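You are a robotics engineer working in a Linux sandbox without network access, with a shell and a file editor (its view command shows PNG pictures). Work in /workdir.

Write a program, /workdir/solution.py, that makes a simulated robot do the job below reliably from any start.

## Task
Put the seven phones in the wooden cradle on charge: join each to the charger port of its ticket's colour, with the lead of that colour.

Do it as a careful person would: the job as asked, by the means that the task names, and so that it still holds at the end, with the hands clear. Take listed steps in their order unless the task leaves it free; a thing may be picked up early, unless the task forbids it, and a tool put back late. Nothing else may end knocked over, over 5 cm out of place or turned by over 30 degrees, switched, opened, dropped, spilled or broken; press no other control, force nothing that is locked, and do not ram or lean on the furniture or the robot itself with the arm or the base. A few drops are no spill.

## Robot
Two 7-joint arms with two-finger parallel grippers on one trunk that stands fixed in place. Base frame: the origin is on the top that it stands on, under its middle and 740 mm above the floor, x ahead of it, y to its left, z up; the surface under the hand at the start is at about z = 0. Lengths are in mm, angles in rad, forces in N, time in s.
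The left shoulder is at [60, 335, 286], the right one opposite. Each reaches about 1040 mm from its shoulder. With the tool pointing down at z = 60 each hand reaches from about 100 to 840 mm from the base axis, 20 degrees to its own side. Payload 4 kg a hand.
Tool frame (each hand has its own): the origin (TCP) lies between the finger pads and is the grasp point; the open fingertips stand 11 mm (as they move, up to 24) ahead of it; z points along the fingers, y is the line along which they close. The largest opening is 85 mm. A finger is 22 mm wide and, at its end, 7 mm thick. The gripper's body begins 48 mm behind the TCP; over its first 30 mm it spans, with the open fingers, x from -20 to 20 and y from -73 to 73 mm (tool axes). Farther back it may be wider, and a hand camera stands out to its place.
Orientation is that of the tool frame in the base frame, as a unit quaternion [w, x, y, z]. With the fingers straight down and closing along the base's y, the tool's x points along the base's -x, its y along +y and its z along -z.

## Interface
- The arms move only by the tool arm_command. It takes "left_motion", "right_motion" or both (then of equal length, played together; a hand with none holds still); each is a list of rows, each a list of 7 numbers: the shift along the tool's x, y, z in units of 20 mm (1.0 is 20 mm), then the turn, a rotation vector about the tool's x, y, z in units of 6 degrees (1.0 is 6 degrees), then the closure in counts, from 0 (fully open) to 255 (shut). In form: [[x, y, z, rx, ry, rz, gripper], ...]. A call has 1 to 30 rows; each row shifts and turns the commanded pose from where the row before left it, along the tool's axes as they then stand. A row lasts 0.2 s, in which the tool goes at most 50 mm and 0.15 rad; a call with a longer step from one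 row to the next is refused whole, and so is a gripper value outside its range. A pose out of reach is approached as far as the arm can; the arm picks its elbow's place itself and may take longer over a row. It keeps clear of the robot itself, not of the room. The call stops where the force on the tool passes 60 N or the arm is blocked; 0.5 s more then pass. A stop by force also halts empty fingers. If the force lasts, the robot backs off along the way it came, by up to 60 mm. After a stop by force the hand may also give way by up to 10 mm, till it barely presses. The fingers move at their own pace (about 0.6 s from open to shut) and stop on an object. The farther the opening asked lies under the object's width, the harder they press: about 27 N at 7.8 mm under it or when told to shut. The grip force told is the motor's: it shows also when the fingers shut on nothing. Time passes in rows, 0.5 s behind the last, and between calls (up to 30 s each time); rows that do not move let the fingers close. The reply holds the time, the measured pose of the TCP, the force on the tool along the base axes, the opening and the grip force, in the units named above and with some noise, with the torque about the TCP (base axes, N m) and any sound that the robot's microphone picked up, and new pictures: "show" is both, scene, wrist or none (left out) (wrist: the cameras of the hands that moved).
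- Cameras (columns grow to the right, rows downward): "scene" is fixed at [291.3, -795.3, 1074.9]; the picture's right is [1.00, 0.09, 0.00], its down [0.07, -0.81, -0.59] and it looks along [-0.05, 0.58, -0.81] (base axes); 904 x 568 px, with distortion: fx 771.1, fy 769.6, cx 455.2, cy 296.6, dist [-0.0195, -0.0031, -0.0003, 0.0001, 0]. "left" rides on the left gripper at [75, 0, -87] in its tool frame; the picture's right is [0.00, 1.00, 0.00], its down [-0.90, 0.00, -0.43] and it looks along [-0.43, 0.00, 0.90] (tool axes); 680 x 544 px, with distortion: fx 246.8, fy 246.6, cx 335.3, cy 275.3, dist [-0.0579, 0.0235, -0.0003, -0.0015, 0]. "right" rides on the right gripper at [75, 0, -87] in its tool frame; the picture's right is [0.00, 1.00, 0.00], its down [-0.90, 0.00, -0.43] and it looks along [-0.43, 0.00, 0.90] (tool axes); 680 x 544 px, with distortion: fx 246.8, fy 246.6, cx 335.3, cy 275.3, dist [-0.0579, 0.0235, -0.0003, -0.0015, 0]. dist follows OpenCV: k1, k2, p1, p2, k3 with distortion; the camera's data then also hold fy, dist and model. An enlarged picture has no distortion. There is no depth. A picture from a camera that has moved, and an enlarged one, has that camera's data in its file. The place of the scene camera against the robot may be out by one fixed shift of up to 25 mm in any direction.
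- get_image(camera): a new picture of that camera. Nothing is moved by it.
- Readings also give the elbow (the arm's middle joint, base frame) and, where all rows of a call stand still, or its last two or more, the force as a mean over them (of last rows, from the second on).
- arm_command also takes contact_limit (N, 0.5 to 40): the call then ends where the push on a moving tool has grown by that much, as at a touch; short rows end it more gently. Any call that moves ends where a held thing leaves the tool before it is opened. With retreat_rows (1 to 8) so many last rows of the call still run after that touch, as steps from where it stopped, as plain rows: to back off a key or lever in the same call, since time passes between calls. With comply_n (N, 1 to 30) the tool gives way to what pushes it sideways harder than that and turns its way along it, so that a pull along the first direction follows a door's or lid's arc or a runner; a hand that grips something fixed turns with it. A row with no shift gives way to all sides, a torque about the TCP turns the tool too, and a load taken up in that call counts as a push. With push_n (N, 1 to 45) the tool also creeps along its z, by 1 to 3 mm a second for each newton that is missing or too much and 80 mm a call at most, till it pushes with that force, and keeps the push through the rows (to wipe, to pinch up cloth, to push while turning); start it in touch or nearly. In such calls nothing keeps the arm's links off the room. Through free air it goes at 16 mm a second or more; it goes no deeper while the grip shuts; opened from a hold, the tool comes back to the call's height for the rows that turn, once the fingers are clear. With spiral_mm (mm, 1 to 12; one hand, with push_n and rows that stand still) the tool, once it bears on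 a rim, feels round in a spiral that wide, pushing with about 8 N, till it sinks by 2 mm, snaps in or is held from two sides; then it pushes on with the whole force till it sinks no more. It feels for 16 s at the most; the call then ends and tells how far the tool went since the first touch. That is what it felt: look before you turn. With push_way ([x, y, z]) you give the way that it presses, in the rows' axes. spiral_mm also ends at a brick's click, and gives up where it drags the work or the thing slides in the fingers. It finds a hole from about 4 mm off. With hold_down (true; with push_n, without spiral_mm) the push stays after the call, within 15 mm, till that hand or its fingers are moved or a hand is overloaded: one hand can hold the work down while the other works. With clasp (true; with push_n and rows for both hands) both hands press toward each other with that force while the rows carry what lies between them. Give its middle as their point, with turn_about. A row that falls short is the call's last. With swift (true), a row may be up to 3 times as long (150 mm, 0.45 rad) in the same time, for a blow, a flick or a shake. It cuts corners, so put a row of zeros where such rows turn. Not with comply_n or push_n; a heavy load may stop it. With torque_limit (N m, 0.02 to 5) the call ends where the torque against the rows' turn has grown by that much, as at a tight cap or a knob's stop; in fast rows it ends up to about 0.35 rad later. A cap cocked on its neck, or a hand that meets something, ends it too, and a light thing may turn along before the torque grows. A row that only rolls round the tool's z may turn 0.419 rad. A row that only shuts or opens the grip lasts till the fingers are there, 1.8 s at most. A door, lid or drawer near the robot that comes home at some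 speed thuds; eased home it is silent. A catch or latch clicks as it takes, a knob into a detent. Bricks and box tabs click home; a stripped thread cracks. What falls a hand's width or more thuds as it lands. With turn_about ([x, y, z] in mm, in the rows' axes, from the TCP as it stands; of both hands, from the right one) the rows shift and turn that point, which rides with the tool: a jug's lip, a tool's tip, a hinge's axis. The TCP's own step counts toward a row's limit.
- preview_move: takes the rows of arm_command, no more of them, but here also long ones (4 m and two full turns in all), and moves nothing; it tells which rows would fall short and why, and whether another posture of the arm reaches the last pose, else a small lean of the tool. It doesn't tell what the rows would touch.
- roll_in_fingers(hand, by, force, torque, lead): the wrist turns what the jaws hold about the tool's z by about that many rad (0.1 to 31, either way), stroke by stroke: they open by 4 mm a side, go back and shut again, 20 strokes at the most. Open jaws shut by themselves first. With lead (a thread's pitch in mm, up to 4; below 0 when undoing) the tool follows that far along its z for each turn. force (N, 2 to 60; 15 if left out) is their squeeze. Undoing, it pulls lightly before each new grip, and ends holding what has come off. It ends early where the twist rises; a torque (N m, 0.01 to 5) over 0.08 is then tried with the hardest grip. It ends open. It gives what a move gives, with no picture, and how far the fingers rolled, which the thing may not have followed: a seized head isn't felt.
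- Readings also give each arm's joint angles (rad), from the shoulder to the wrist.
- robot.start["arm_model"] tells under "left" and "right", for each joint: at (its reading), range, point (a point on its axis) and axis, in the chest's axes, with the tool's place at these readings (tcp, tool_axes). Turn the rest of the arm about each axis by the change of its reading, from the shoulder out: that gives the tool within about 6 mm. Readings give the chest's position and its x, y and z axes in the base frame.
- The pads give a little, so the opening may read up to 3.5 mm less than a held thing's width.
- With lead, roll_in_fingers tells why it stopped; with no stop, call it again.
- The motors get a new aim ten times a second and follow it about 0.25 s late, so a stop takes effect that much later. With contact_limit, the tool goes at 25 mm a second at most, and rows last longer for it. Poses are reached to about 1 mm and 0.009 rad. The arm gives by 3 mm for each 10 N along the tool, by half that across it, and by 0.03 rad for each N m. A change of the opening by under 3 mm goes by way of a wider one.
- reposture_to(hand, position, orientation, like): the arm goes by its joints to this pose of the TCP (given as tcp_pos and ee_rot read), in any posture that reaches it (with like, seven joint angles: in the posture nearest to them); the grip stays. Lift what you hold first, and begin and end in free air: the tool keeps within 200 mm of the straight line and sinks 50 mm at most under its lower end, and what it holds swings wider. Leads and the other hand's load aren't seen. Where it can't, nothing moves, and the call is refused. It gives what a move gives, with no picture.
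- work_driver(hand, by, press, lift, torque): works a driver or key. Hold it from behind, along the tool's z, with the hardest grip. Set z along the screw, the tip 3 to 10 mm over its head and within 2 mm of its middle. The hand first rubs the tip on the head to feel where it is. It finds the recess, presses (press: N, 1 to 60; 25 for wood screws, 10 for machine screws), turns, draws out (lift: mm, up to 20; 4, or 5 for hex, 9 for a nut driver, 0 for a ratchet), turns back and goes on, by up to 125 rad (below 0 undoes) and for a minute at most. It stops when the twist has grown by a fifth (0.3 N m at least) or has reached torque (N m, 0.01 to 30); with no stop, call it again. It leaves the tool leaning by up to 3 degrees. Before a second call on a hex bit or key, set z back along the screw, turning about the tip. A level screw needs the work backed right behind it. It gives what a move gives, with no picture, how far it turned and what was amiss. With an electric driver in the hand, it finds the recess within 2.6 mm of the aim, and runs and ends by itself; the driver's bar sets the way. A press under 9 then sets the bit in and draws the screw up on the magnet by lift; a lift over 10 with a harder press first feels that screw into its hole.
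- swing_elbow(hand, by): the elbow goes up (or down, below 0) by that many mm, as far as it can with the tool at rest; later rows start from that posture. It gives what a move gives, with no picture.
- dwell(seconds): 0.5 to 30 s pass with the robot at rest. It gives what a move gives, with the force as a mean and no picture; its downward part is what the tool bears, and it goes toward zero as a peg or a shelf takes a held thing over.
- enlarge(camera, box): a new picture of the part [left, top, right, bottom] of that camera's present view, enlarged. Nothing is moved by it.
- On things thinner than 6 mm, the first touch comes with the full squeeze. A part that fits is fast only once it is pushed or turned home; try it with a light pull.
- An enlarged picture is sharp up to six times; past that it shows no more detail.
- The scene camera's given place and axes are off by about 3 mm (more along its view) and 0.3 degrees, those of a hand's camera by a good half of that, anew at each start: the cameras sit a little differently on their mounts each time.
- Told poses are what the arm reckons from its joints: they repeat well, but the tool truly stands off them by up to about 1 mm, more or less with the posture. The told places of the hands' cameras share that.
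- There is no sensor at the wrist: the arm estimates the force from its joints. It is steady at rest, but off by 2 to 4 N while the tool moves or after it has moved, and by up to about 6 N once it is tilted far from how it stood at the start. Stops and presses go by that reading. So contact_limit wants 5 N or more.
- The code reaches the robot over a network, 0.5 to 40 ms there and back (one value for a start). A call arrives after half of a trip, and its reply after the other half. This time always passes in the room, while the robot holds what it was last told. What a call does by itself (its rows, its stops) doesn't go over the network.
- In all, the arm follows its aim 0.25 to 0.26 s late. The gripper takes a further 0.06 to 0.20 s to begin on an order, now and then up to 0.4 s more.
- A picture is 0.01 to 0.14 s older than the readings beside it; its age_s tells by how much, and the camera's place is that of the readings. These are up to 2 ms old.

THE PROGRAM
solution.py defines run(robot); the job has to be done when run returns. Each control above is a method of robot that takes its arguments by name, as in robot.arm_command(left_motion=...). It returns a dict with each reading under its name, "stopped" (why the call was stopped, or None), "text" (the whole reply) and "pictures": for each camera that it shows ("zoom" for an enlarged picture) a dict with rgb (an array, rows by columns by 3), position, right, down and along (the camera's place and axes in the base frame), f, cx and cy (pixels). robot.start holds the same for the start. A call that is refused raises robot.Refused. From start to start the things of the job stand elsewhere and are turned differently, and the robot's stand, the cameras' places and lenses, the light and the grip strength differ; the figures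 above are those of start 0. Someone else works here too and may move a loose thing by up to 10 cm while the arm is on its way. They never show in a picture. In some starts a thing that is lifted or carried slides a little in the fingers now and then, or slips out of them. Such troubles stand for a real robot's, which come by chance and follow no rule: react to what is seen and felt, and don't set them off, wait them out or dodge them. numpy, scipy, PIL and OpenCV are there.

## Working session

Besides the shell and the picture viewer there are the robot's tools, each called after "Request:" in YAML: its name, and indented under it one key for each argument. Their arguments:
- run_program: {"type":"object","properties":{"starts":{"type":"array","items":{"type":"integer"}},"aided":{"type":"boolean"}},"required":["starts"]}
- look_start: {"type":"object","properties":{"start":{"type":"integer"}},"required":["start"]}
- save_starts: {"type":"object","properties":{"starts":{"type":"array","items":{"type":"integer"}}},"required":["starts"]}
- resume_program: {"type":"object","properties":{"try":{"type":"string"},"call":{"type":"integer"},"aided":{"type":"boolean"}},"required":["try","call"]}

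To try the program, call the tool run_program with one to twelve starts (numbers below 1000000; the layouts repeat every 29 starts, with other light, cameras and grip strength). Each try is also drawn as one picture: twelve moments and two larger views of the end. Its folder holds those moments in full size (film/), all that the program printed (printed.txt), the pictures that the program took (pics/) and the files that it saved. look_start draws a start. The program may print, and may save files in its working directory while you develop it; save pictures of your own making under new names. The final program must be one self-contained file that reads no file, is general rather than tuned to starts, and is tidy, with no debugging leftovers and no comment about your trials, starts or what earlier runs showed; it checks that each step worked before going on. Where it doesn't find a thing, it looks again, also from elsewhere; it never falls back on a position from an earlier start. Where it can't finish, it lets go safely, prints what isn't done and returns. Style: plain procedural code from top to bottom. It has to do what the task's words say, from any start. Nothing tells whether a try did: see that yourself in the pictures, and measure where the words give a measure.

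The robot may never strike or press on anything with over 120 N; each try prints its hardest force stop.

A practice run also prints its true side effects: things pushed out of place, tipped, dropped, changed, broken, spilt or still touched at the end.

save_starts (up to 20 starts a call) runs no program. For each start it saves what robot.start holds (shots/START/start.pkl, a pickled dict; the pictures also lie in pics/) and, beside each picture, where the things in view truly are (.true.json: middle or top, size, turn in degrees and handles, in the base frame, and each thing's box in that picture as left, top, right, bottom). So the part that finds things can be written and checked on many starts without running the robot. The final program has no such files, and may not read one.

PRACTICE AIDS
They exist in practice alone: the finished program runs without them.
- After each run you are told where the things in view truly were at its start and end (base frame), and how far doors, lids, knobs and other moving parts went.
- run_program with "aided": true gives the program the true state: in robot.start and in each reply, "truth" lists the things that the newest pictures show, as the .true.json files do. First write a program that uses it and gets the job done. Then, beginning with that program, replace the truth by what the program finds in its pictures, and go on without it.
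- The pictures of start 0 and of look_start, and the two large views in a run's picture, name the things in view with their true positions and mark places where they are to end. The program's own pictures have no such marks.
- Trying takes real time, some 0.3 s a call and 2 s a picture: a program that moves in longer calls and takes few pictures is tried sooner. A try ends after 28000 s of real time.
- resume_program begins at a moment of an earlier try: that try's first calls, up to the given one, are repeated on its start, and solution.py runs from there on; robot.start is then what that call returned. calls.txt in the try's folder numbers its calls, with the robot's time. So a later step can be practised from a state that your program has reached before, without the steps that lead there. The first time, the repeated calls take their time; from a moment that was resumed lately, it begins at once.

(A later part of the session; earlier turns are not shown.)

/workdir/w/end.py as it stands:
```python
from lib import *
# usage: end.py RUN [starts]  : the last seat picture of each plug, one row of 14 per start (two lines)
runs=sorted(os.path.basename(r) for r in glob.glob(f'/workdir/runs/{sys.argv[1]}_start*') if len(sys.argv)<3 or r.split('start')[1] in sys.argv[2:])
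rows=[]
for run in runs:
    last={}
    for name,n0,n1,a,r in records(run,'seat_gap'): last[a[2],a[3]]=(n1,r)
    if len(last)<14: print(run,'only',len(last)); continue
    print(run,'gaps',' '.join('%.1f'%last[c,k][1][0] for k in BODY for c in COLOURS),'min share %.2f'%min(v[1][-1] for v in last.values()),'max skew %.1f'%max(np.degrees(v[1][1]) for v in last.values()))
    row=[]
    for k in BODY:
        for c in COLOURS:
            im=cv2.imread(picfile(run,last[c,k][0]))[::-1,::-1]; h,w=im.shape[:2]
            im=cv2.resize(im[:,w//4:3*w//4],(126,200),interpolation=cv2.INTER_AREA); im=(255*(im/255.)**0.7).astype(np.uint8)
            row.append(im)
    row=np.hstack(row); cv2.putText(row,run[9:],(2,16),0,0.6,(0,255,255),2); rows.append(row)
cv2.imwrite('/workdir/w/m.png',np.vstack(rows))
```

```bash
cd /workdir && cat src/60_grasp.py
```

```text
# ---------------------------------------------------------------- picking leads up and laying them down

def finger_room(job, position, axes, opening, points, radii):
    """The gap that the gripper, coming down to a pose, leaves to the given balls.

    It is far below 0 if the gripper meets the furniture or a plug that is already in its port.
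    """
    def gaps(places):
        along, beside, height = ((np.reshape(places, (-1, 3)) - position) @ axes).T
        outside = np.stack([np.abs(along) - 11, np.abs(beside) - opening / 2 - 7, -FINGERTIP - height])
        return np.linalg.norm(np.maximum(outside, 0), axis=0) + np.minimum(outside.max(0), 0)

    shell = [(along, side * (opening / 2 + beside), height - FINGERTIP) for front, back, beside, height in GRIPPER
             for along in (front, -back) for side in (-1, 0, 1)]
    plugged = [job.ports[key].centre - behind * X for key in job.seated for behind in (8, 20, 32)]
    if in_furniture(job, position + np.array(shell) @ axes.T, 1.0).any() or (gaps(plugged) < 8).any():
        return -50.0
    return (gaps(points) - radii).min(initial=2.5)


def grip_at(job, hand, plug, tip, heading, opening, width, obstacles):
    """A grip across a heading with the fingertips at tip; the tool is pitched if the arm needs that."""
    yaw = tool_yaw(job, hand, tip, heading)
    for pitch in sorted(np.linspace(0.5, -0.5, 11).round(1), key=abs):
        axes = tool_axes(yaw, pitch)
        position = tip - FINGERTIP * axes[:, 2] + 11 * abs(pitch) * Z
        if in_reach(hand, position, axes):
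            break
    forward, slope = np.cos(heading - yaw) > 0, angles_of(plug.axes)[1]
    held = SimpleNamespace(colour=plug.colour, kind=plug.kind, width=width,
                           ready=forward and abs(pitch - slope) < 0.25,
                           centre=(plug.centre - position) @ axes * (1, 0, 1),
                           axes=axes.T @ attitude(yaw if forward else yaw + np.pi, slope))
    room = finger_room(job, position, axes @ FINGERS_DOWN, opening, *obstacles)
    room -= 50 * (not in_reach(hand, position, axes))
    score = room - 8 * max(abs(pitch) - 0.3, 0)
    return SimpleNamespace(position=position, axes=axes, opening=opening, held=held, room=room, score=score)


def grips_on_body(job, hand, plug, clutter):
    """Ways to grip a plug. After a grip that is ready, the plug can go straight into its port."""
    length, width, height = BODY[plug.kind]
    heading, pitch, roll = angles_of(plug.axes)
    on_edge = abs(roll) > 0.8
    flat = plug.centre[2] < height / 2 + 2.5 and abs(pitch) < 0.15 and not on_edge
    if flat:
        plug.centre, plug.axes, roll = at_height(plug.centre, height / 2), attitude(heading), 0
    turn = wrapped(heading - tool_yaw(job, hand, plug.centre, heading), np.pi)
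    across = (width * abs(np.cos(roll)) + height * abs(np.sin(roll))) * np.cos(turn) + length * abs(np.sin(turn))
    local = np.abs((clutter.points - plug.centre) @ plug.axes)
    others = (clutter.numbers != number_of(plug.colour)) | (local[:, 1] > width / 2 + 1) | (local[:, 0] > 40)
    grips = []
    for back, rise, gap, aside in itertools.product((5, 2, 10, -6), (0, 3.6), (3.5, 1.8), (0, -1.5, 1.5)):
        if abs(aside) > gap - 1.5 or rise > height - 4:
            continue
        floor = rise + 0.8 + (0 if flat else max(plug.centre[2] - height / 2 - 1.5, 0))
        tip = at_height(plug.centre + attitude(heading) @ (-back, aside, 0), floor)
        grip = grip_at(job, hand, plug, tip, heading, across + 2 * gap, height if on_edge else width,
                       (clutter.points[others], clutter.radii[others]))
        grip.held.ready &= back > 0 and not on_edge
        grip.score += 2 * grip.held.ready - 4 * on_edge + 0.2 * gap - 0.3 * rise - 0.1 * (abs(back - 5) + abs(aside))
        grips.append(grip)
    return grips


def grips_on_cable(job, hand, plug, clutter):
    """Ways to pinch a straight stretch of the cable not far behind a plug."""
    own = clutter.numbers == number_of(plug.colour)
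    ahead, left, up = ((clutter.points - plug.centre) @ plug.axes).T
    grips = []
    for middle in clutter.points[own & (ahead < -32) & (np.hypot(left, up) < -0.2 * ahead)][::4]:
        distances = np.linalg.norm(clutter.points - middle, axis=1)
        stretch = clutter.points[own & (distances < 10)]
        centre = stretch.mean(0)
        _, spread, directions = np.linalg.svd((stretch - centre)[:, :2] / len(stretch) ** 0.5, full_matrices=False)
        if len(stretch) < 10 or spread[0] < 4.5 or spread[1] > 1.1:
            continue
        toward = directions[0] * np.sign(directions[0] @ plug.axes[:2, 0])
        others = ~own | (np.abs((clutter.points - centre)[:, :2] @ directions[1]) > 3)
        for gap in (3.8, 2.3):
            grip = grip_at(job, hand, plug, at_height(centre, max(centre[2] - 4.5, 0.3)), np.arctan2(*toward[::-1]),
                           CABLE + 2 * gap, CABLE, (clutter.points[others], clutter.radii[others]))
            grip.held.ready = False
            grip.score += 0.2 * gap - 1 - 0.01 * np.linalg.norm(centre - plug.centre)
            grips.append(grip)
    return grips


def off_view(place, spot):
    """By how much a place is too far from a spot for close views of the spot to show all that lies round it."""
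    return max(np.linalg.norm((place - spot)[:2]) - 45, 0)


def plan_grip(job, hand, plugs, clutter, spot):
    """The best grip at one of the plugs, by choice the wide one, and unlike the grips that have failed before."""
    grips = []
    for plug in plugs:
        if plug.score > 0.3 and (plug.colour, plug.kind) not in job.seated:
            grips += grips_on_body(job, hand, plug, clutter)
        grips += grips_on_cable(job, hand, plug, clutter)
    for grip in grips:
        grip.room -= 0.4 * off_view(grip.position, spot)
        grip.score -= 0.4 * off_view(grip.position, spot)
        grip.score += 2 * (grip.held.kind == "wide" and (grip.held.colour, "wide") not in job.seated)
        grip.score += 6 * (job.leads[grip.held.colour].twisted and grip.held.width == CABLE)
        grip.score -= sum(2 * np.exp(-np.linalg.norm(grip.position - place) / 10) for place in job.missed)
    return max((grip for grip in grips if grip.room > -20), key=lambda grip: grip.score, default=None)


def take_grip(job, hand, grip):
    """Comes down to a grip and checks by the opening that the fingers hold what they were meant to.

    If they don't, or if a finger has come to stand on something, they spread, which moves aside what was in their way.
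    """
    stopped = move(hand, (grip.position, grip.axes), step=5, contact_limit=8)["stopped"]
    blocked = hand.position[2] - grip.position[2] > 2
    if stopped:
        shift(hand, (-1.5 if blocked else 1.5) * Z)
    if not blocked:
        work_fingers(hand, 0)
    if blocked or abs(hand.width - grip.held.width) > 1.5:
        job.missed.append(grip.position)
        work_fingers(hand, grip.opening + 16)
        raise Setback(f"the grip on the {grip.held.colour} lead missed")
    hand.held = grip.held
    hand.held.centre += (grip.position - hand.position) @ grip.axes * (1, 0, 1)


def holds(hand):
    return hand.held is not None and abs(hand.width - hand.held.width) < 2


def check_hold(hand):
    if not holds(hand):
        raise Setback(f"the {hand.held.colour} lead has slipped out")


def lower_lead(job, hand, spot, heading, aside=0):
    """Lifts the held lead till it hangs free, and lowers it over a spot till its other plug lies on the bench.

    That plug leaves and meets the bench slowly, so that it does not swing, and it is not carried over the cradle.
    It meets the bench farther right by aside. A pinched cable rolls in the fingers, so such a lead is laid over
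    sideways in any case, which leaves its narrow plug on the right.
    """
    aside += (hand.held.width == CABLE) * (70 if hand.held.kind == "wide" else -85)
    yaw = hand.side * max(hand.side * wrist_angles(hand, hand.axes)[0], 0)
    touching = 255 - max(np.linalg.norm(hand.held.centre[:2]) - 5, 0)
    for height, step in ((touching - 30, 40), (touching + 40, 10), (HANG_HEIGHT, 40)):
        glide(hand, at_height(hand.position, height), tool_axes(yaw), step)
    axes = tool_axes(heading + np.pi * (hand.held.axes[0, 0] > 0))
    over = at_height(spot + attitude(heading) @ (30, -aside, 0), HANG_HEIGHT)
    if in_furniture(job, np.linspace(hand.position, over, 30) * (1, 1, 0), 20)[3:-3].any():
        glide(hand, on_bench(job, -50, 350, HANG_HEIGHT), tool_axes(np.pi / 2))
    for height, step in ((HANG_HEIGHT, 40), (touching + 25, 40), (touching - 20, 4)):
        glide(hand, at_height(over, height), axes, step)
    glide(hand, at_height(spot, CLEAR_HEIGHT), axes, 20)
    check_hold(hand)


def release(hand):
    work_fingers(hand, max(hand.width + 6, 16))
    hand.held = None


def lift_hand(hand):
    move(hand, (at_height(hand.position, max(hand.position[2], CLEAR_HEIGHT)), hand.axes), step=24)


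def put_down(hand):
    """Sets what the hand holds down right below it, and lifts the hand off."""
    upright = tool_axes(wrist_angles(hand, hand.axes)[0])
    position, axes = leaning(hand, at_height(hand.position, FINGERTIP + 2), upright)
    move(hand, (at_height(position, min(hand.position[2], 72)), axes), step=24)
    move(hand, (position, axes), step=5, contact_limit=8)
    release(hand)
    lift_hand(hand)
```

```bash
cd /workdir && cat src/90_run.py
```

```text
# ---------------------------------------------------------------- the job

def side_of(job, colour, kind):
    return from_charger(job, job.ports[colour, kind].centre)[1]


def loose_ends(job, colour):
    return [kind for kind in BODY if (colour, kind) not in job.seated]


def landing_side(job, colour):
    """How far left of the charger's middle a lead's free plug is to lie: to the right of all that is plugged in."""
    port = side_of(job, colour, "wide")
    return max(min([port - 75] + [side_of(job, *key) - 100 for key in job.seated if key[0] != colour]), port - 125)


def lead_in_the_way(job, bench, colour):
    """A loose lead that has to be put aside before this one is plugged in, or None."""
    loose = [other for other in COLOURS if len(loose_ends(job, other)) == 2 and job.leads[other].put_aside < 3]
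    ahead, left, _ = np.moveaxis(from_charger(job, bench.points), -1, 0)
    ends = [side_of(job, colour, kind) for kind in BODY]
    needed = (ahead > -200) & (left > min(landing_side(job, colour), *ends) - 35) & (left < max(ends) + 35)
    blockers = [other for other in loose if other != colour and (bench.leads[other] & needed).sum() > 40]
    blockers.sort(key=lambda other: -left[bench.leads[other]].mean())
    return next((top for other in blockers + [colour] if (top := topmost(bench, other, loose)) != colour), None)


def guesses_on(bench, colour, kind="wide"):
    guesses = distinct(plugs_in_mask(bench.leads[colour], bench.points, colour), 0.5)
    return sorted(guesses, key=lambda guess: -guess.score - 0.15 * (guess.kind == kind))


def take_lead(job, colour, guesses, hand=None, goal=None):
    """Looks closely at the places where plugs of a lead are thought to lie, and takes the best grip there."""
    taker, best, looked = None, None, []
    while guesses and len(looked) < 4:
        spot = guesses[0].centre
        looker = hand or hand_for(job, spot, goal)
        use_hand(job, looker)
        pics = close_views(job, looker, spot, angles_of(guesses[0].axes)[0])
        plugs = plugs_in_views(job, pics, colour, spot)
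        grip = plan_grip(job, looker, plugs, clutter_in_views(pics, spot), spot)
        if grip and (best is None or grip.score > best.score):
            taker, best = looker, grip
        if best and best.room > 0 and best.held.width == BODY[loose_ends(job, colour)[0]][1]:
            break
        looked.append(spot)
        guesses = [guess for guess in plugs + guesses if all(off_view(guess.centre, place) for place in looked)]
    if best is None:
        raise Setback(f"no plug of the {colour} lead was found that can be gripped")
    if taker is not looker:
        use_hand(job, taker)
    set_opening(taker, best.opening)
    travel(taker, best.position + 48 * Z, best.axes)
    take_grip(job, taker, best)
    shift(taker, 12 * Z, step=6)
    job.leads[colour].twisted &= best.held.width != CABLE
    return taker


def lay_aside(job, hand, ahead):
    """Lays the held lead crosswise on the free bench to the left of the cradle."""
    way = 1 if hand.held.axes[0, 0] < 0 else -1
    end = 1 if hand.held.kind == "wide" else -1
    spread = SPREAD + 24 * (hand.held.width == CABLE)
    spot = on_bench(job, min(ahead - way * end * spread / 2, ROOM[0] - 80), 405 + way * (75 - abs(hand.held.centre[0])))
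    lower_lead(job, hand, spot, way * np.pi / 2 + 0.1 * end)
    put_down(hand)


def lay_out(job, hand, ahead):
    """Lays the held lead where its wide plug can be gripped well: aside, or beside its port.

    It goes beside its port where aside does not suit, and now and then anyway, so that a bad lie is not repeated.
    """
    if hand.side > 0 and ahead is not None and hand.held.axes[0, 0] < 0 and job.leads[hand.held.colour].steps % 5:
        lay_aside(job, hand, ahead)
    else:
        side = landing_side(job, hand.held.colour) + 25 - SPREAD * (hand.held.kind == "narrow")
        lower_lead(job, hand, on_bench(job, -50 - abs(hand.held.centre[0]), side), 0)
        put_down(hand)


def plug_lies_near(hand, spot):
    """Whether the held lead ends near a spot, to the right of the strand that hangs from the hand."""
    points = grid(spot, X, Y, np.arange(-70, 62.0), np.arange(-70, 95.0))
    mask = grown(labels_at(look_at(hand, spot, 190), points) == number_of(hand.held.colour), 1.5)
    strands = (mask[:, 1:] > mask[:, :-1]).sum(1)
    beside = (strands > 1) & mask[:, :120].any(1)
    return beside.sum() > 20 and not beside[-3:].all()


def start_lead(job, bench, colour):
    """Takes a lead up; if it is held well by its wide plug, lays the rest down beside the port and plugs that in."""
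    lead, landing = job.leads[colour], landing_side(job, colour)
    lane = on_bench(job, -60, landing + SPREAD)
    hand = take_lead(job, colour, guesses_on(bench, colour), goal=lane)
    if hand.held.ready and hand.held.kind == "wide":
        lower_lead(job, hand, lane, 0, aside=55 * (lead.lowered > 1))
        lead.twisted = lead.lowered < 4 and not plug_lies_near(hand, on_bench(job, -70, landing - 12, 3))
        lead.lowered += 1
        if not lead.twisted and plug_in(job, hand):
            return
    lay_out(job, hand, free_strip(job, bench, colour))


def landing_place(job, colour):
    return SimpleNamespace(centre=on_bench(job, -55, landing_side(job, colour), 3), axes=attitude(-0.4))


def plug_or_put_down(job, hand):
    """Plugs the held end of a lead in, or else lays it where it can be gripped better."""
    if not (hand.held.ready and plug_in(job, hand)):
        landing = landing_place(job, hand.held.colour)
        spot = landing.centre - abs(hand.held.centre[0]) * landing.axes[:, 0]
        travel(hand, *leaning(hand, at_height(spot, CLEAR_HEIGHT), landing.axes @ hand.held.axes.T))
        put_down(hand)


def finish_lead(job, colour, kind, search):
    """Takes up the end of a lead that is still loose, where it was laid or wherever it is found, and plugs it in."""
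    guesses = guesses_on(map_bench(job), colour, kind) if search else [landing_place(job, colour)]
    plug_or_put_down(job, take_lead(job, colour, guesses, goal=job.ports[colour, kind].centre))


def work_on(job, colour):
    """Takes the next step with a lead."""
    lead, loose = job.leads[colour], loose_ends(job, colour)
    lead.steps += 1
    if len(loose) == 2:
        lead.tries, bench = 0, map_bench(job)
        blocker = lead_in_the_way(job, bench, colour)
        ahead = free_strip(job, bench, blocker) if blocker else None
        if ahead is None:
            start_lead(job, bench, colour)
        else:
            job.leads[blocker].put_aside += 1
            lay_aside(job, take_lead(job, blocker, guesses_on(bench, blocker), hand=job.hands[0]), ahead)
    elif lead.tries < 4:
        lead.tries += 1
        finish_lead(job, colour, loose[0], search=lead.tries > 1)
    else:
        ahead = free_strip(job, map_bench(job), colour)
        lay_out(job, unplug(job, colour, next(kind for kind in BODY if kind not in loose)), ahead)


def check_seat(job, colour, kind):
    """Tells whether a plug that was pushed home still is; if it seems not to be, plugs it in anew."""
    gap = stands_out(job, colour, kind)
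    if gap:
        job.leads[colour].tries = 1
        plug_or_put_down(job, unplug(job, colour, kind, gap))
    return not gap


def check_seats(job):
    for hand in job.hands:
        hand.doubts_seats = False
    return all([attempt(job, check_seat, *key) for key in sorted(job.seated, key=lambda key: -side_of(job, *key))])


def let_go(job):
    """After a setback: sets down what a hand still holds, and lifts the hands off."""
    for hand in job.hands:
        try:
            if holds(hand):
                put_down(hand)
            elif hand.grip == 255:
                release(hand)
            if hand.position[2] < CLEAR_HEIGHT - 5:
                lift_hand(hand)
        except job.setbacks as setback:
            print("Setback:", setback)


def attempt(job, step, *details):
    """Runs a step and returns its result; after a setback it lets go and returns None."""
    try:
        return step(job, *details)
    except job.setbacks as setback:
        print("Setback:", setback)
        let_go(job)
    return None


def survey(job):
    for hand in job.hands:
        take_home_posture(hand)
    for hand in job.hands:
        calibrate_camera(hand)
    job.ports = find_ports(job.hands)
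    wide = [port for (_, kind), port in job.ports.items() if kind == "wide"]
    job.charger = SimpleNamespace(centre=np.mean([port.centre for port in wide], 0), axes=wide[0].axes)
    job.hands[0].elbow_limit = on_bench(job, 0, ROOM[1] - 75)[1]


def run(robot):
    job = SimpleNamespace(hands=[new_hand(robot, name) for name in ("left", "right")], charger=None, seated=set(),
                          missed=[], setbacks=(Setback, robot.Refused, ValueError),
                          leads={colour: SimpleNamespace(steps=0, tries=0, lowered=0, put_aside=0, twisted=False)
                                 for colour in COLOURS})
    for _ in range(3):
        if job.charger is None:
            attempt(job, survey)
    order = sorted(COLOURS, key=lambda colour: -side_of(job, colour, "wide")) if job.charger else []
    for _ in range(4):
        while waiting := [colour for colour in order if loose_ends(job, colour) and job.leads[colour].steps < STEPS]:
            attempt(job, work_on, waiting[0])
            if any(hand.doubts_seats for hand in job.hands):
                check_seats(job)
        if check_seats(job):
            break
    attempt(job, rest_hands)
    for colour in COLOURS:
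        for kind in loose_ends(job, colour):
            print(f"Not done: the {kind} plug of the {colour} lead is not in its port.")
```

```bash
cd /workdir && cat src/70_insert.py src/45_bench.py
```

```text
# ---------------------------------------------------------------- plugging in

def look_at_held(hand):
    """Takes a picture of the held plug and what lies ahead of it, and measures anew how the plug sits."""
    held = hand.held
    pic = look_at(hand, hand.position + hand.axes @ (held.centre - 9 * X), 66)
    centre, axes = hand.position + hand.axes @ held.centre, hand.axes @ held.axes
    image = colour_strength(pic, held.colour)
    level = np.median(sample(image, project(pic, centre + plug_pattern(held.kind)[0][:35] @ axes[:, :2].T)))
    image = np.clip(image / max(float(level), 0.1), 0.5, 0.85)

    def outline(*pose):
        points, normals = body_outline(BODY[held.kind] - 0.45 * Y)(*pose)
        behind_tip = points[:, 0] < BODY[held.kind][0] / 2 - ROUNDING - 0.2
        return points[behind_tip], normals[behind_tip]

    offset, _ = best_shift(pic, image, outline, centre, axes,
                           steps_along(axes[:, 0], 8, 0.4), steps_along(axes[:, 1], 1.2, 0.4))
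    centre, _, share = fit_shape([(pic, image)], outline, centre + offset, axes,
                                 [4, 1, 1e-4, 1e-4, 1e-4, 1e-4], [1.2, 0.8, 0.5])
    if share > 0.2:
        held.centre = (centre - hand.position) @ hand.axes
    return pic


def measure_port(pic, port, kind):
    outline = frame_outline(ROWS[kind].frame)
    offset, _ = best_shift(pic, pic["grey"], outline, port.centre, port.axes,
                           steps_along(port.axes[:, 0], 5, 0.25), steps_along(port.axes[:, 1], 4, 0.25), line=True)
    return fit_shape([(pic, pic["grey"])], outline, port.centre + offset, port.axes,
                     [3, 3, 0.02, 1e-4, 1e-4, 1e-4], [0.8, 0.6, 0.5], line=True)


def pose_before_port(held, mouth, port_axes, gap):
    """Tool pose that holds the plug's tip gap mm in front of a port's mouth."""
    axes = port_axes @ held.axes.T
    centre = mouth - (gap + TIP[held.kind] + BODY[held.kind][0] / 2) * port_axes[:, 0]
    return centre - axes @ held.centre, axes


def way_past_cables(job, hand, port):
    """The sideways offset at which the hand passes up and down before a port, beside a cable that hangs over it."""
    for colour in COLOURS:
        phone, other = ((job.ports[colour, kind].centre - port.centre) @ port.axes for kind in ("narrow", "wide"))
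        if (colour, "narrow") in job.seated and phone[2] > 20 and abs(phone[1]) < 35:
            sides = phone[1] + np.arange(-32, 33.0)
            points = grid(port.centre + phone[2] * Z, *port.axes.T[:2], np.arange(-30, -16), sides)
            seen = (labels_at(look_at(hand, points[0, 32], 150), points) == number_of(colour)).nonzero()[1]
            cable = np.median(sides[seen]) if len(seen) > 8 else phone[1]
            side = -np.sign(cable if abs(cable) > 10 else other[1] + 1)
            return side * max(side * (cable + phone[1]) / 2 + 29, 0) * port.axes[:, 1]
    return np.zeros(3)


def back_off(hand, port, aside):
    """Lets go of a seated plug and leaves it upward, by the way that passes the cables."""
    release(hand)
    above = hand.position + 11 * Z
    move(hand, (above, hand.axes), (above + 1.2 * aside - 10 * port.axes[:, 0], hand.axes), step=12)
    lift_hand(hand)


def push_home(hand, port):
    """Pushes the held plug on from just before its port, feeling round if it meets the rim; tells if it snapped in.

    If it did not, it is drawn back.
    """
    ahead, start, axes = port.axes[:, 0], hand.position, hand.axes
    push = dict(push_n=15, push_way=(ahead @ axes).tolist())
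    heard = shift(hand, (TIP[hand.held.kind] + 12.5) * ahead, step=2.5, contact_limit=16)["text"]
    check_hold(hand)
    if "snap" not in heard:
        heard = play(hand, still_rows(hand, 2), spiral_mm=4, **push)["text"]
    if "snap" in heard:
        play(hand, still_rows(hand, 5), **push)
    else:
        move(hand, (hand.position - 14 * ahead, hand.axes), (start - 2 * ahead, axes), step=10, rest=1)
    check_hold(hand)
    return "snap" in heard


def plug_in(job, hand):
    """Takes the held plug to its port and pushes it home; tells whether that worked."""
    held = hand.held
    port = job.ports[held.colour, held.kind]
    ahead = port.axes[:, 0]
    position, axes = pose_before_port(held, port.centre, port.axes, 8)
    lift_hand(hand)
    move(hand, (at_height(position, CLEAR_HEIGHT), axes), step=24, rest=1)
    aside = way_past_cables(job, hand, port)
    beside = position - 8 * ahead + aside
    move(hand, (at_height(beside, CLEAR_HEIGHT), axes), (beside, axes), (position, axes), step=24, rest=2)
    for lift in (0.3, 2.5, -2):
        check_hold(hand)
        mouth, _, share = measure_port(look_at_held(hand), port, held.kind)
        if held.centre[0] > 0:
            break
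        aim = (mouth if share > 0.3 else port.centre) + lift * Z
        move(hand, pose_before_port(held, aim, port.axes, 6), step=10, rest=1)
        try:
            snapped = push_home(hand, port)
        except Setback:
            # The plug may have stayed in its port, so it is looked for there first.
            job.seated.add((held.colour, held.kind))
            hand.doubts_seats = True
            raise
        if snapped:
            job.seated.add((held.colour, held.kind))
            back_off(hand, port, aside)
            return True
    move(hand, (beside, axes), (at_height(beside, CLEAR_HEIGHT), axes), step=24)
    return False


def unplug(job, colour, kind, gap=0):
    """Pulls a plug that stands out by gap mm out of its port, and returns the hand that holds it."""
    port = job.ports[colour, kind]
    hand = hand_for(job, port.centre)
    _, width, height = BODY[kind]
    held = SimpleNamespace(colour=colour, kind=kind, ready=True, width=width,
                           centre=np.array([-5, 0, FINGERTIP - height / 2 - 0.8]), axes=FINGERS_DOWN)
    position, axes = pose_before_port(held, port.centre, port.axes, gap - TIP[kind])
    use_hand(job, hand)
    set_opening(hand, width + 8)
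    travel(hand, at_height(position, CLEAR_HEIGHT), axes, rest=1)
    aside, above = 1.2 * way_past_cables(job, hand, port), position + 12 * Z
    move(hand, (at_height(above + aside, CLEAR_HEIGHT), axes), (above + aside, axes), (above, axes), step=12)
    job.seated.discard((colour, kind))
    take_grip(job, hand, SimpleNamespace(position=position, axes=axes, opening=width + 8, held=held))
    shift(hand, -25 * port.axes[:, 0], step=5)
    shift(hand, aside, step=12)
    hand.doubts_seats = False
    return hand


def seat_gap(pic, port, colour, kind):
    """How far a plug stands out of its port in a picture, how much askew it is, and how well it shows there."""
    outline, image = body_outline(BODY[kind]), colour_strength(pic, colour)
    home = port.centre - BODY[kind][0] / 2 * port.axes[:, 0]
    offset, _ = best_shift(pic, image, outline, home - 4 * port.axes[:, 0], port.axes,
                           steps_along(port.axes[:, 0], 6, 0.4), steps_along(port.axes[:, 1], 2.4, 0.4))
    centre, axes, share = fit_shape([(pic, image)], outline, home - 4 * port.axes[:, 0] + offset, port.axes,
                                    [3, 2, 0.01, 0.01, 0.01, 0.1], [1.2, 0.8, 0.6, 0.6])
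    return (home - centre) @ port.axes[:, 0], abs(axes[:, 0] @ port.axes[:, 1]), share


def stands_out(job, colour, kind):
    """How far a plug stands out of its port: 0 if it shows straight and home from one place or another."""
    port = job.ports[colour, kind]
    hand = hand_for(job, port.centre)
    use_hand(job, hand)
    set_opening(hand, 85)
    gaps = []
    for side in (0, 35, -35):
        travel(hand, *leaning(hand, at_height(port.centre + (25, side, 0), CLEAR_HEIGHT + 10), tool_axes()), rest=1)
        gap, skew, share = seat_gap(look_at(hand, port.centre - 12 * X, 70), port, colour, kind)
        if share > 0.3 and gap < 2 and skew < 0.035:
            return 0
        gaps.append(gap)
    return max(np.median(gaps), 1)


# ---------------------------------------------------------------- the bench round the charger

def on_bench(job, ahead, left, height=0.0):
    return at_height(job.charger.centre + job.charger.axes @ (ahead, left, 0), height)


def from_charger(job, points):
    """How far points lie ahead of the charger's face and left of its middle, and their height."""
    return (points - at_height(job.charger.centre, 0)) @ job.charger.axes


def in_furniture(job, points, margin=2.0):
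    ahead, left, height = np.moveaxis(from_charger(job, points), -1, 0)
    boxes = [(ahead > near - margin) & (np.abs(left) < half + margin) & (height < top + margin)
             for near, half, top in FURNITURE]
    return np.any([*boxes, ahead > ROOM[0], left > ROOM[1]], 0)


def hand_for(job, *places):
    """The hand that has the shorter reach to the farthest of the places."""
    return min(job.hands, key=lambda hand: max(np.linalg.norm(place - hand.shoulder) for place in places))


def rest_hands(job, but=None):
    for hand in job.hands:
        place = np.array([310.0, 330.0, 260.0] if hand.side > 0 else [250.0, -520.0, 260.0])
        if hand is not but and np.linalg.norm(hand.position - place) > 30:
            travel(hand, place, tool_axes(yaw=hand.side * 1.3))


def use_hand(job, hand):
    """Gets the other hand out of this one's way, and this one's elbow up."""
    rest_hands(job, but=hand)
    if abs(hand.joints[2]) > 0.75:
        take_home_posture(hand)


def tool_yaw(job, hand, spot, heading):
    """A yaw at which the fingers close across a heading, without the elbow swinging out to the wall."""
    room = (ROOM[1] - 35 - hand.side * from_charger(job, spot)[1]) / 300
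    least = max(0.35 - np.arcsin(np.clip(room, -1, 1)), -1.0)
    return hand.side * max(least - 0.3 + (hand.side * heading - least + 0.3) % np.pi, least)


def close_views(job, hand, spot, heading):
    """Three enlarged pictures of a spot; the last is taken with the fingers right above it."""
    axes = attitude(tool_yaw(job, hand, spot, heading))
    pics = []
    set_opening(hand, 85)
    for ahead, sides in ((65, (50, -50)), (0, (0,))):
        corners = [spot + axes @ (ahead + a, side + b, 0) for a in (-45, 45) for b in (-80, 80) for side in sides]
        excess = np.maximum(from_charger(job, np.array(corners))[:, :2].max(0) - ROOM, 0)
        for side in sides:
            place = spot + axes @ (ahead, hand.side * side, 0) - job.charger.axes[:, :2] @ excess
            place = at_height(place, CLEAR_HEIGHT + max(spot[2] - 20, 0))
            travel(hand, *leaning(hand, place, axes @ FINGERS_DOWN), rest=1)
            pics.append(look_at(hand, spot, 150))
    return pics


def thin_parts(mask):
    """The parts of a mask with 1 mm cells that can be pieces of a lead."""
    _, parts, stats, _ = cv2.connectedComponentsWithStats(np.uint8(mask))
    keep = stats[:, cv2.CC_STAT_AREA] > 160
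    keep[parts[cv2.distanceTransform(np.uint8(mask), cv2.DIST_L2, 5) > 16]] = False
    keep[parts[:, 0]] = False
    return keep[parts] & mask


def map_bench(job):
    """Looks down on the bench; returns level points 1 mm apart, which of them are bare and which show each lead."""
    hand = job.hands[0]
    use_hand(job, hand)
    set_opening(hand, 85)
    points = grid(on_bench(job, 0, 0, 3), X, Y, np.arange(-370, ROOM[0] + 10), np.arange(-390, ROOM[1]))
    labels, distances = [], []
    for ahead, left, yaw in ((40, 400, np.pi / 2), (-150, 150, 0), (-150, -150, 0)):
        spot = on_bench(job, ahead, left)
        travel(hand, *leaning(hand, spot + attitude(yaw) @ (45, 0, 330), tool_axes(yaw)), rest=1)
        labels.append(labels_at(look_at(hand, spot, 580), points))
        distances.append(np.abs((points - spot) @ attitude(yaw) / (232, 290, 1e3)).max(2))
    labels = np.choose(np.argmin(distances, 0), labels) * ~in_furniture(job, points)
    return SimpleNamespace(points=points, bare=labels == BENCH,
                           leads={colour: thin_parts(labels == number_of(colour)) for colour in COLOURS})


def grown(mask, by):
    return cv2.distanceTransform(np.uint8(~mask), cv2.DIST_L2, 5) <= by


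def lies_over(bench, upper, lower):
    """Whether one lead hides a stretch of another."""
    bridge = grown(bench.leads[upper], 3) & grown(bench.leads[lower], 14)
    pieces, joined = (cv2.connectedComponents(np.uint8(mask))[0]
                      for mask in (bench.leads[lower], bench.leads[lower] | bridge))
    return joined < pieces


def topmost(bench, colour, loose):
    """The loose lead that has to be lifted first to free the one of this colour."""
    passed = [colour]
    while uppers := [upper for upper in loose if upper not in passed and lies_over(bench, upper, passed[-1])]:
        passed.append(uppers[0])
    return passed[-1]


def free_strip(job, bench, colour):
    """How far ahead there is room for a lead to lie crosswise, left of the cradle; None if there is none."""
    ahead, left, _ = np.moveaxis(from_charger(job, bench.points), -1, 0)
    taken = ~(bench.bare | grown(bench.leads[colour], 6)) & (left > 305) & (left < 520)
    taken = cv2.morphologyEx(np.uint8(taken), cv2.MORPH_OPEN, np.ones((2, 2), np.uint8)).sum(1) > 4
    middles = ahead[:, len(left[0]) // 2]
    room = np.array([np.abs(middles[taken] - middle).min(initial=99) for middle in middles])
    room *= [middle < ROOM[0] - 64 and in_reach(job.hands[0], on_bench(job, middle - 36, 470, FINGERTIP))
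             for middle in middles]
    return middles[room >= min(room.max(), 50)].max() if room.max() > 32 else None
```

```bash
cd /workdir && cat src/30_robot.py && cat w/over.py w/resume.py w/lib.py w/dev.py w/build.sh
```

```text
# ---------------------------------------------------------------- moving and looking

def tool_axes(yaw=0.0, pitch=0.0, roll=0.0):
    return attitude(yaw, pitch, roll) @ FINGERS_DOWN


def new_hand(robot, name):
    side = 1 if name == "left" else -1
    hand = SimpleNamespace(robot=robot, name=name, side=side, shoulder=SHOULDER * (1, side, 1), grip=0, held=None,
                           lens=robot.start["pictures"][name], camera_error=np.zeros(3), balance=np.ones(3),
                           elbow_limit=np.inf, doubts_seats=False)
    take_readings(hand, robot.start)
    return hand


def take_readings(hand, reply):
    w, x, y, z = reply[hand.name + "_ee_rot"]
    hand.axes = Rotation.from_quat([x, y, z, w]).as_matrix()
    hand.position = np.array(reply[hand.name + "_tcp_pos"], float)
    hand.force = np.array(reply[hand.name + "_force"], float)
    hand.joints = reply[hand.name + "_joint angles"]
    hand.elbow = reply[hand.name + "_elbow"]
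    hand.width = reply[hand.name + "_grip_width"]
    hand.doubts_seats |= "pop" in reply["text"]


def play(hand, rows, **options):
    """Plays rows in as many calls as they need; only a move that feels for a touch may be stopped."""
    for first in range(0, len(rows), 30):
        reply = hand.robot.arm_command(**{hand.name + "_motion": rows[first:first + 30]}, **options)
        take_readings(hand, reply)
        if reply["stopped"] and not options:
            raise Setback(reply["stopped"])
        if reply["stopped"]:
            break
        if hand.elbow[1] > hand.elbow_limit and hand.position[2] > 60:
            take_readings(hand, hand.robot.swing_elbow(hand=hand.name, by=120))
    return reply


def still_rows(hand, count):
    return [[0, 0, 0, 0, 0, 0, hand.grip]] * count


def wrist_angles(hand, axes, about=1.9):
    """Yaw, pitch and roll of the tool; the wrist turns far outward and little inward, so the yaw is counted so."""
    yaw, pitch, roll = angles_of(axes @ FINGERS_DOWN)
    return np.array([hand.side * (about + wrapped(hand.side * yaw - about)), pitch, roll])


def move(hand, *stations, step=45.0, rest=0, gentle=False, **options):
    """Takes the tool through stations (position, axes) along straight lines; a gentle move sets nothing swinging."""
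    rows, position, axes = [], hand.position, hand.axes
    angles = wrist_angles(hand, axes, 2.6 - hand.joints[6])
    for goal, goal_axes in stations:
        goal_angles = wrist_angles(hand, goal_axes)
        count = int(max(np.linalg.norm(goal - position) / step, np.linalg.norm(goal_angles - angles) / 0.125)) + 1
        shares = np.convolve(np.ones(count), [1, 2, 3, 4, 4, 3, 2, 1] if gentle else [20]) / (20 * count)
        for share, done in zip(shares, np.cumsum(shares)):
            next_axes = tool_axes(*(angles + done * (goal_angles - angles)))
            turn = Rotation.from_matrix(axes.T @ next_axes).as_rotvec()
            stride = share * (goal - position) @ axes
            rows.append([*(stride / 20).tolist(), *(np.degrees(turn) / 6).tolist(), hand.grip])
            axes = next_axes
        position, angles = goal, goal_angles
    return play(hand, rows + still_rows(hand, rest), **options)


def in_reach(hand, position, axes=FINGERS_DOWN):
    return REACH[0] < np.linalg.norm(position - WRIST * axes[:, 2] - hand.shoulder) < REACH[1]


def leaning(hand, position, axes):
    """A station at the position, with the tool tilted as far as the arm needs to get there."""
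    out = position - hand.shoulder
    hinge = np.cross(out, Z) * np.sign(np.linalg.norm(out[:2]) - np.mean(REACH))
    for tilt in np.arange(0, 0.8, 0.05):
        tilted = Rotation.from_rotvec(tilt * hinge / np.linalg.norm(hinge)).as_matrix() @ axes
        if in_reach(hand, position, tilted):
            break
    return position, tilted


def glide(hand, position, axes, step=40.0):
    move(hand, leaning(hand, position, axes), step=step, gentle=True)


def shift(hand, by, **options):
    return move(hand, (hand.position + by, hand.axes), **options)


def set_opening(hand, width):
    """Chooses the opening for the rows to come."""
    hand.grip = int(round(np.clip(255 * (1 - width / 85), 0, 255)))


def work_fingers(hand, width):
    set_opening(hand, width)
    play(hand, still_rows(hand, 3))


def at_height(position, height):
    return np.array([position[0], position[1], height], float)


def travel(hand, position, axes, **options):
    """Goes to a pose by way of a height that clears everything on the bench."""
    stations = [(np.asarray(position, float), axes)]
    if position[2] < CLEAR_HEIGHT:
        stations.insert(0, (at_height(position, CLEAR_HEIGHT), axes))
    if hand.position[2] < CLEAR_HEIGHT - 5:
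        stations.insert(0, (at_height(hand.position, CLEAR_HEIGHT), hand.axes))
    return move(hand, *stations, **options)


def take_home_posture(hand):
    """Brings the arm to a posture with the elbow up, from which the wrist turns freely over the bench."""
    if hand.position[2] < CLEAR_HEIGHT + 60:
        move(hand, (at_height(hand.position, CLEAR_HEIGHT + 100), hand.axes))
    take_readings(hand, hand.robot.reposture_to(hand=hand.name, position=[400, hand.side * 200, 260],
                                                orientation=[0, 0, 1, 0], like=[0, 0.3, -0.4, 1.7, 0.1, 1.2, 2.7]))


def prepared(hand, pic):
    pic["position"] = pic["position"] - hand.axes @ hand.camera_error
    add_colours(pic, hand.balance)
    return pic


def look(hand):
    return prepared(hand, hand.robot.get_image(camera=hand.name)["pictures"][hand.name])


def look_at(hand, point, span):
    """An enlarged picture of the hand's camera, about span mm wide at the given point."""
    x, y, z = hand.axes.T
    view = dict(hand.lens, position=hand.position + hand.axes @ (CAMERA - hand.camera_error),
                right=y, down=-0.903 * x - 0.43 * z, along=0.903 * z - 0.43 * x)
    whole = np.array(hand.lens["rgb"].shape[1::-1])
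    size = whole * min(span * pixels_per_mm(view, point) / whole[0], 1)
    corner = np.clip(project(view, point) - size / 2, 0, whole - size)
    box = [int(v) for v in (*corner, *(corner + size))]
    return prepared(hand, hand.robot.enlarge(camera=hand.name, box=box)["pictures"]["zoom"])
from lib import *
tot=0
for d in sorted(glob.glob('/workdir/runs/0[2-4][0-9]_start*/rec.pkl')):
    run=d.split('/')[3]
    if int(run[:3])<25: continue
    R=records(run); lastseat=None
    for i,(name,n0,n1,a,g) in enumerate(R):
        if name!='plan_grip' or g is None: continue
        tot+=1
        job,hand,plugs,cl=a[:4]
        if not hasattr(cl,'points'): print('no clutter',run,n1); continue
        ax=g.axes@FINGERS_DOWN
        al,be,h=((cl.points-g.position)@ax).T; h=h+FINGERTIP
        foreign=cl.numbers!=number_of(g.held.colour)
        m=(h>10)&(np.abs(al)<14)&(np.abs(be)<g.opening/2+7+3)
        if (m&foreign).sum()>=1:
            m&=foreign
            cols={COLOURS[k-1] for k in cl.numbers[m]}
            print(run[:3],run[9:],n1,g.held.colour,g.held.kind,g.held.width,'room %.1f'%g.room,'n',m.sum(),[(c,sum((c,k) in job.seated for k in BODY)) for c in cols],'beside %.0f..%.0f'%(be[m].min(),be[m].max()),'h %.0f..%.0f'%(h[m].min(),h[m].max()),'yaw %.0f'%np.degrees(angles_of(ax)[0]))
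print(tot)
# usage: resume.py RUN CALL body.py  -> builds solution.py that restores the job as it was at CALL and runs body(job)
from lib import *
import base64,subprocess
run,n,body=sys.argv[1],int(sys.argv[2]),sys.argv[3]
jobs=[r for r in records(run) if r[3] and hasattr(r[3][0],'hands') and r[1]<=n]
r=max(jobs,key=lambda r:r[1]); print('job from',r[0],r[1])
open('/workdir/w/_res.py','w').write('''
import base64 as _b64
def _run(robot):
    job = _pickle.loads(_b64.b64decode(%r))
    pics = {h.name: robot.r.get_image(camera=h.name)["pictures"][h.name] for h in job.hands}
    _D.n = %d + 2; _D.wall = job.charger.centre[1] + 500
    for h in job.hands:
        h.robot, h.lens, h.doubts_seats = robot, pics[h.name], False
        take_readings(h, robot.r.dwell(seconds=0.5)); _D.n += 1
    job.setbacks = (Setback, robot.Refused)
    if not hasattr(job, 'leads'): job.leads = {c: SimpleNamespace(steps=0, tries=0, lowered=0, put_aside=0, twisted=False) for c in COLOURS}
    body(job)
'''%(base64.b64encode(pickle.dumps(r[3][0])).decode(),n)+open(body).read())
subprocess.run(['/workdir/w/build.sh','w/_res.py'])
import glob,sys,pickle,json,os
sys.path.insert(0,'/workdir/w')
for _f in sorted(glob.glob('/workdir/src/*.py')): exec(compile(open(_f).read(),_f,'exec'))
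from mont import mont
import geo
np.set_printoptions(precision=2,suppress=True,linewidth=170)
def loadall(run,name): return pickle.load(open(f'{run}/{name}.pkl','rb'))
PAL=np.array([[0,0,0],[0,0,255],[0,140,255],[0,255,255],[0,220,0],[255,60,0],[220,0,160],[255,255,255],[60,70,50]],np.uint8)
def labimg(p): return PAL[p['labels']]
_cal={}
def calpic(run,name,h):
    if (run,h) not in _cal:
        d=loadall(run,'fin_'+h); pic=d['pic']; st=d['state']; add_colours(pic,np.ones(3))
        err,share=fit_fingers(pic,np.array(st[h+'_tcp_pos']),geo.quat_R(st[h+'_ee_rot']),st[h+'_grip_width'])
        b=bench_colour(pic['rgb']); _cal[run,h]=err,BENCH_RGB/BENCH_RGB[1]*b[1]/b
    err,bal=_cal[run,h]
    d=loadall(run,name); p=d['pic']; p['position']=p['position']-geo.quat_R(d['state'][h+'_ee_rot'])@err; add_colours(p,bal)
    return p
def truth_plugs(start):
    out={}
    for f in glob.glob(f'/workdir/shots/{start%29}/pics/*.true.json'):
        for t in json.load(open(f))['things']:
            if t['name'].endswith('plug'):
                c,k,_=t['name'].split(); out[c,k]=t
    return out
def draw_plug(im,pic,p,col=(255,0,255)):
    pts,n=body_outline(BODY[p.kind])(pic,p.centre,p.axes)
    for u,v in project(pic,p.centre+pts@p.axes.T): cv2.circle(im,(int(round(u*4)),int(round(v*4))),3,col,-1,cv2.LINE_AA,2)
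def bgr(p): return p['rgb'][...,::-1].copy()
def records(run,name=None):
    out=[]
    with open(f'/workdir/runs/{run}/rec.pkl','rb') as f:
        while True:
            try: r=pickle.load(f)
            except Exception: break
            if name is None or r[0]==name: out.append(r)
    return out
_pm={}
def picfile(run,n):
    if run not in _pm:
        calls=[int(l.split()[0]) for l in open(f'/workdir/runs/{run}/calls.txt') if 'enlarge' in l or 'get_image' in l]
        fs=sorted([f for f in glob.glob(f'/workdir/runs/{run}/pics/*.png') if not os.path.basename(f).startswith('000_')],key=lambda f:int(os.path.basename(f).split('_')[0]))
        if len(calls)!=len(fs): print('picmap mismatch',len(calls),len(fs))
        _pm[run]=dict(zip(calls[len(calls)-len(fs):],fs))
    return _pm[run][n]
def full(run,p):
    p=dict(p); p['rgb']=cv2.imread(picfile(run,p['n']))[...,::-1].copy()
    add_colours(p,newbal(p['balance'])); return p
BENCH_RGB=np.array([76.0, 111.0, 93.5])
def newbal(b): return b if abs(b[0]*b[2]-1)<1e-5 else (b[0]/b[2]*93.5/76/1.26)**np.array([0.5,0,-0.5])
def dots(im,px,col=(255,0,255),r=1):
    for u,v in np.reshape(px,(-1,2)): cv2.circle(im,(int(round(u*4)),int(round(v*4))),4*r,col,-1,cv2.LINE_AA,2)
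    return im
def tag(im,t):
    im=im[::-1,::-1].copy(); cv2.putText(im,str(t),(5,30),0,0.9,(0,255,255),2); return im[::-1,::-1].copy()
if os.path.exists('/workdir/w/m.png'): os.remove('/workdir/w/m.png')
def rawpic(run,n,bal=None):
    f=picfile(run,n); j=json.load(open(f[:-4]+'.json')); p={k:(np.array(v) if isinstance(v,list) else v) for k,v in j.items()}
    p['rgb']=cv2.imread(f)[...,::-1].copy(); b=bench_colour(p['rgb'])
    add_colours(p,BENCH_RGB/BENCH_RGB[1]*b[1]/b if bal is None else bal); return p


# ================= DEV ONLY =================
from builtins import print as _print
import pickle as _pickle, copy as _copy, time as _time
_D = SimpleNamespace(n=0, clock=0.0, log=open('log.txt', 'w'), rec=open('rec.pkl', 'wb'), depth=0, wall=470, setbacks=0, limit=10, steps=16, truth=None)
np.set_printoptions(precision=2, suppress=True, linewidth=200)
def _lite(v, d=0):
        if 'rgb' in v: return {k: x for k, x in v.items() if not (isinstance(x, np.ndarray) and x.size > 20)}
        if 'pictures' in v: return {k: x for k, x in v.items() if k in ('stopped', 'clock')}
        return {k: _lite(x, d+1) for k, x in v.items()}
    if isinstance(v, SimpleNamespace):
        return SimpleNamespace(**{k: _lite(x, d+1) for k, x in vars(v).items() if k not in ('robot', 'lens', 'bare', 'setbacks') and not (k == 'leads' and hasattr(v, 'bare')) and not (isinstance(x, np.ndarray) and x.size > 30000) and not callable(x)})
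    if isinstance(v, (list, tuple)): return type(v)(_lite(x, d+1) for x in v)
    if callable(v): return None
    return v
def _short(v):
        if 'rgb' in v: return 'pic%s' % v.get('n')
        if 'pictures' in v: return 'reply(%s)' % v['stopped']
        return '{%d}' % len(v)
    if isinstance(v, SimpleNamespace):
        if hasattr(v, 'side'): return v.name
        if hasattr(v, 'hands'): return 'job'
        if hasattr(v, 'bare'): return ''
        out = []
        for k, x in vars(v).items():
            if k == 'axes' and x is not None:
                a = x if x[2, 2] > -0.5 else FINGERS_DOWN @ x
                out.append('ypr' + str(np.degrees(angles_of(a)).round(1)))
            elif k in ('colour', 'kind', 'centre'): out.append(_short(x))
            else: out.append(k + '=' + _short(x))
        return '<' + ' '.join(out) + '>'
    if isinstance(v, (list, tuple)):
        return '[%d]' % len(v) if len(v) > 4 else '(' + ', '.join(_short(x) for x in v) + ')'
    if isinstance(v, np.ndarray): return str(v) if v.size <= 4 else 'A%s' % (v.shape,)
    if isinstance(v, (float, np.floating)): return '%.2f' % v
    return str(v)
def LOG(*a):
    print('#%d t%.0f' % (_D.n, _D.clock), '  ' * _D.depth, *[x if isinstance(x, str) else _short(x) for x in a], file=_D.log, flush=True)
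def _watch(name):
    f = globals().get(name)
    if f is None: return
    def g(*a, **k):
        before, n0 = _copy.deepcopy(_lite(a)), _D.n
        args = ' '.join(_short(x) for x in a if not (isinstance(x, SimpleNamespace) and hasattr(x, 'hands')))
        if name in _OUTER: LOG('>' + name, args)
        if name == 'work_on' and a[0].leads[a[1]].steps >= _D.steps: raise SystemError('too many steps')
        _D.depth += 1
        try: r = f(*a, **k)
        finally: _D.depth -= 1
        if name == 'look_at_held': LOG(name, a[0].held, r)
        elif name == 'map_bench': LOG(name)
        elif name == 'take_grip': LOG('picked w', a[1].width)
        elif name == 'seat_gap': LOG(name, a[2], a[3], r)
        else: LOG(name, '' if name in _OUTER or name in _NOARGS else args, '=', r)
        if name == 'find_ports': _D.wall = r['red', 'wide'].centre[1] + 500
        _pickle.dump((name, n0, _D.n, before, _lite(r)), _D.rec); _D.rec.flush()
        return r
    globals()[name] = g
_OUTER = ('work_on', 'lay_aside', 'start_lead', 'finish_lead', 'lay_out', 'unplug', 'plug_in')
_NOARGS = ('fit_fingers', 'fit_row', 'measure_port', 'plugs_in_views', 'plan_grip', 'find_ports', 'map_bench', 'lead_in_the_way', 'free_strip', 'guesses_on', 'take_grip', 'way_past_cables', 'plug_lies_near')
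for _n in _NOARGS + _OUTER + ('look_at_held', 'seat_gap'): _watch(_n)
def print(*a, **k):
    if 'file' in k: return _print(*a, **k)
    LOG('PRINT', *[str(x) for x in a])
    if a and str(a[0]).startswith('Setback'):
        _D.setbacks += 1
        if _D.setbacks > _D.limit: raise SystemError('too many setbacks')
    else: _print(*a)
_prepared = prepared
def prepared(hand, pic):
    pic.update(n=_D.n, balance=hand.balance, hand=hand.name, tcp=hand.position, tool=hand.axes, width=hand.width)
    _pickle.dump(('pic', _D.n, _D.n, None, _lite(dict(pic, position=pic['position'] - hand.axes @ hand.camera_error))), _D.rec)
    return _prepared(hand, pic)
class _Robot:
    def __init__(self, robot): self.r, self.start, self.Refused = robot, robot.start, robot.Refused
    def __getattr__(self, name):
        def call(**k):
            _D.n += 1
            r = getattr(self.r, name)(**k)
            _D.clock = r.get('clock', _D.clock)
            h = 'left' if 'left_motion' in k else 'right'
            extra = [l for l in r['text'].split('\n') if l.strip() and not l.startswith(('left', 'right', 'chest', 'clock', 'stops so far', 'hardest press'))]
            if name == 'arm_command' and (r['stopped'] or extra or 'contact_limit' in k or 'push_n' in k or np.linalg.norm(r[h + '_force']) > 8):
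                LOG('move', h, np.array(r[h + '_tcp_pos']), 'F', np.array(r[h + '_force']), 'w', r[h + '_grip_width'], ' | '.join(extra).replace('the force on the tool changed by as much as was asked','limit').split('; the commanded')[0][:200])
            if name == 'swing_elbow' or name == 'arm_command' and h == 'left' and r['left_elbow'][1] > _D.wall - 20: LOG('ELBOW', name, 'rel %.0f' % (r['left_elbow'][1] - _D.wall + 500), np.array(r['left_elbow']), np.array(r['left_tcp_pos']), 'j7', r['left_joint angles'][6], extra if name == 'swing_elbow' else '')
            if name == 'arm_command' and r[h + '_elbow'][2] < 330: LOG('LOWELBOW', h, np.array(r[h + '_elbow']), np.array(r[h + '_tcp_pos']))
            return r
        return call
def DEV_SNAP(job):
    job.hands[0].robot.get_image(camera='scene'); LOG('scene')
_run = run
def run(robot):
    t = _time.time()
    try: _run(_Robot(robot)); robot.enlarge(camera='scene', box=[400, 60, 760, 400])
    except SystemError as e: _print(e)
    finally: LOG('END real', _time.time() - t, 'cpu', _time.process_time())
#!/bin/sh
# usage: build.sh [final | extra.py ...]
cd /workdir
if [ "$1" = final ]; then cat src/*.py > solution.py; else cat src/*.py w/dev.py "$@" > solution.py; fi
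python3 -m py_compile solution.py && rm -rf __pycache__ && wc -l solution.py
```

```bash
cd /workdir && python3 w/end.py 041 && ls -la w/m.png && df -h /workdir | tail -1 && ls
```

```text
041_start184 gaps -1.1 -0.6 -0.2 -1.0 -0.4 -0.2 -0.8 -1.3 -0.4 -0.6 -0.4 -0.6 -1.0 -1.5 min share 0.64 max skew 1.2
041_start185 gaps -1.6 -1.6 -2.2 -1.1 -1.9 -1.7 -2.0 -1.8 -1.5 -1.6 -1.8 -1.9 -1.8 -1.5 min share 0.45 max skew 0.6
041_start186 gaps -1.1 -0.6 -1.1 -0.8 -0.8 -0.6 -0.7 -1.3 -0.8 -0.8 -1.0 -1.1 -1.0 -0.9 min share 0.44 max skew 0.4
041_start187 gaps 1.1 1.4 1.2 1.6 1.4 1.3 1.4 1.1 -0.5 1.2 0.0 1.5 -0.0 0.7 min share 0.55 max skew 0.8
041_start188 gaps -1.0 -1.6 -0.2 -1.1 -0.4 -1.1 -0.7 -1.3 -1.0 -1.1 -1.3 -1.1 -0.6 -1.0 min share 0.39 max skew 0.7
041_start189 gaps -0.8 -0.4 -1.2 2.7 -1.4 -0.7 -1.2 -1.6 8.0 -1.5 3.9 -1.7 -0.3 -1.5 min share 0.06 max skew 7.5
041_start190 gaps 0.1 0.3 0.9 0.4 0.8 0.3 0.5 0.3 0.0 0.9 -0.3 0.7 0.1 0.8 min share 0.52 max skew 0.6
041_start191 gaps -0.8 -0.3 -1.2 -0.3 -1.1 -0.6 -1.0 -1.3 -1.2 -1.2 -1.4 -1.8 -1.3 -1.3 min share 0.57 max skew 0.8
041_start192 gaps -1.0 0.3 -0.1 0.2 -0.5 0.3 -0.6 -1.2 -0.1 -0.6 -0.1 -0.7 0.0 -1.3 min share 0.47 max skew 0.5
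041_start193 gaps -0.8 -0.6 -0.4 0.4 -0.6 -0.7 -0.5 -1.1 -1.4 0.0 -1.5 -1.2 -1.1 -1.1 min share 0.62 max skew 1.3
041_start194 gaps -1.0 -1.0 -0.9 -0.9 -1.1 -1.0 -0.9 -0.8 -0.7 -0.7 -0.8 -0.8 0.1 -0.4 min share 0.46 max skew 1.8
041_start210 gaps -0.9 -0.1 -0.6 0.1 -0.4 -0.5 -0.7 -0.6 -0.9 -0.3 -0.7 -0.8 -0.7 -0.7 min share 0.44 max skew 0.5
-rw-r--r-- 1 agent agent 5477945 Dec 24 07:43 w/m.png
/dev/vda        252G  9.9G   72G  13% /
pics
runs
shots
solution.py
src
src_016
src_019b
src_022
src_025
src_026
src_031
src_032
src_035
src_old
start0
w
```

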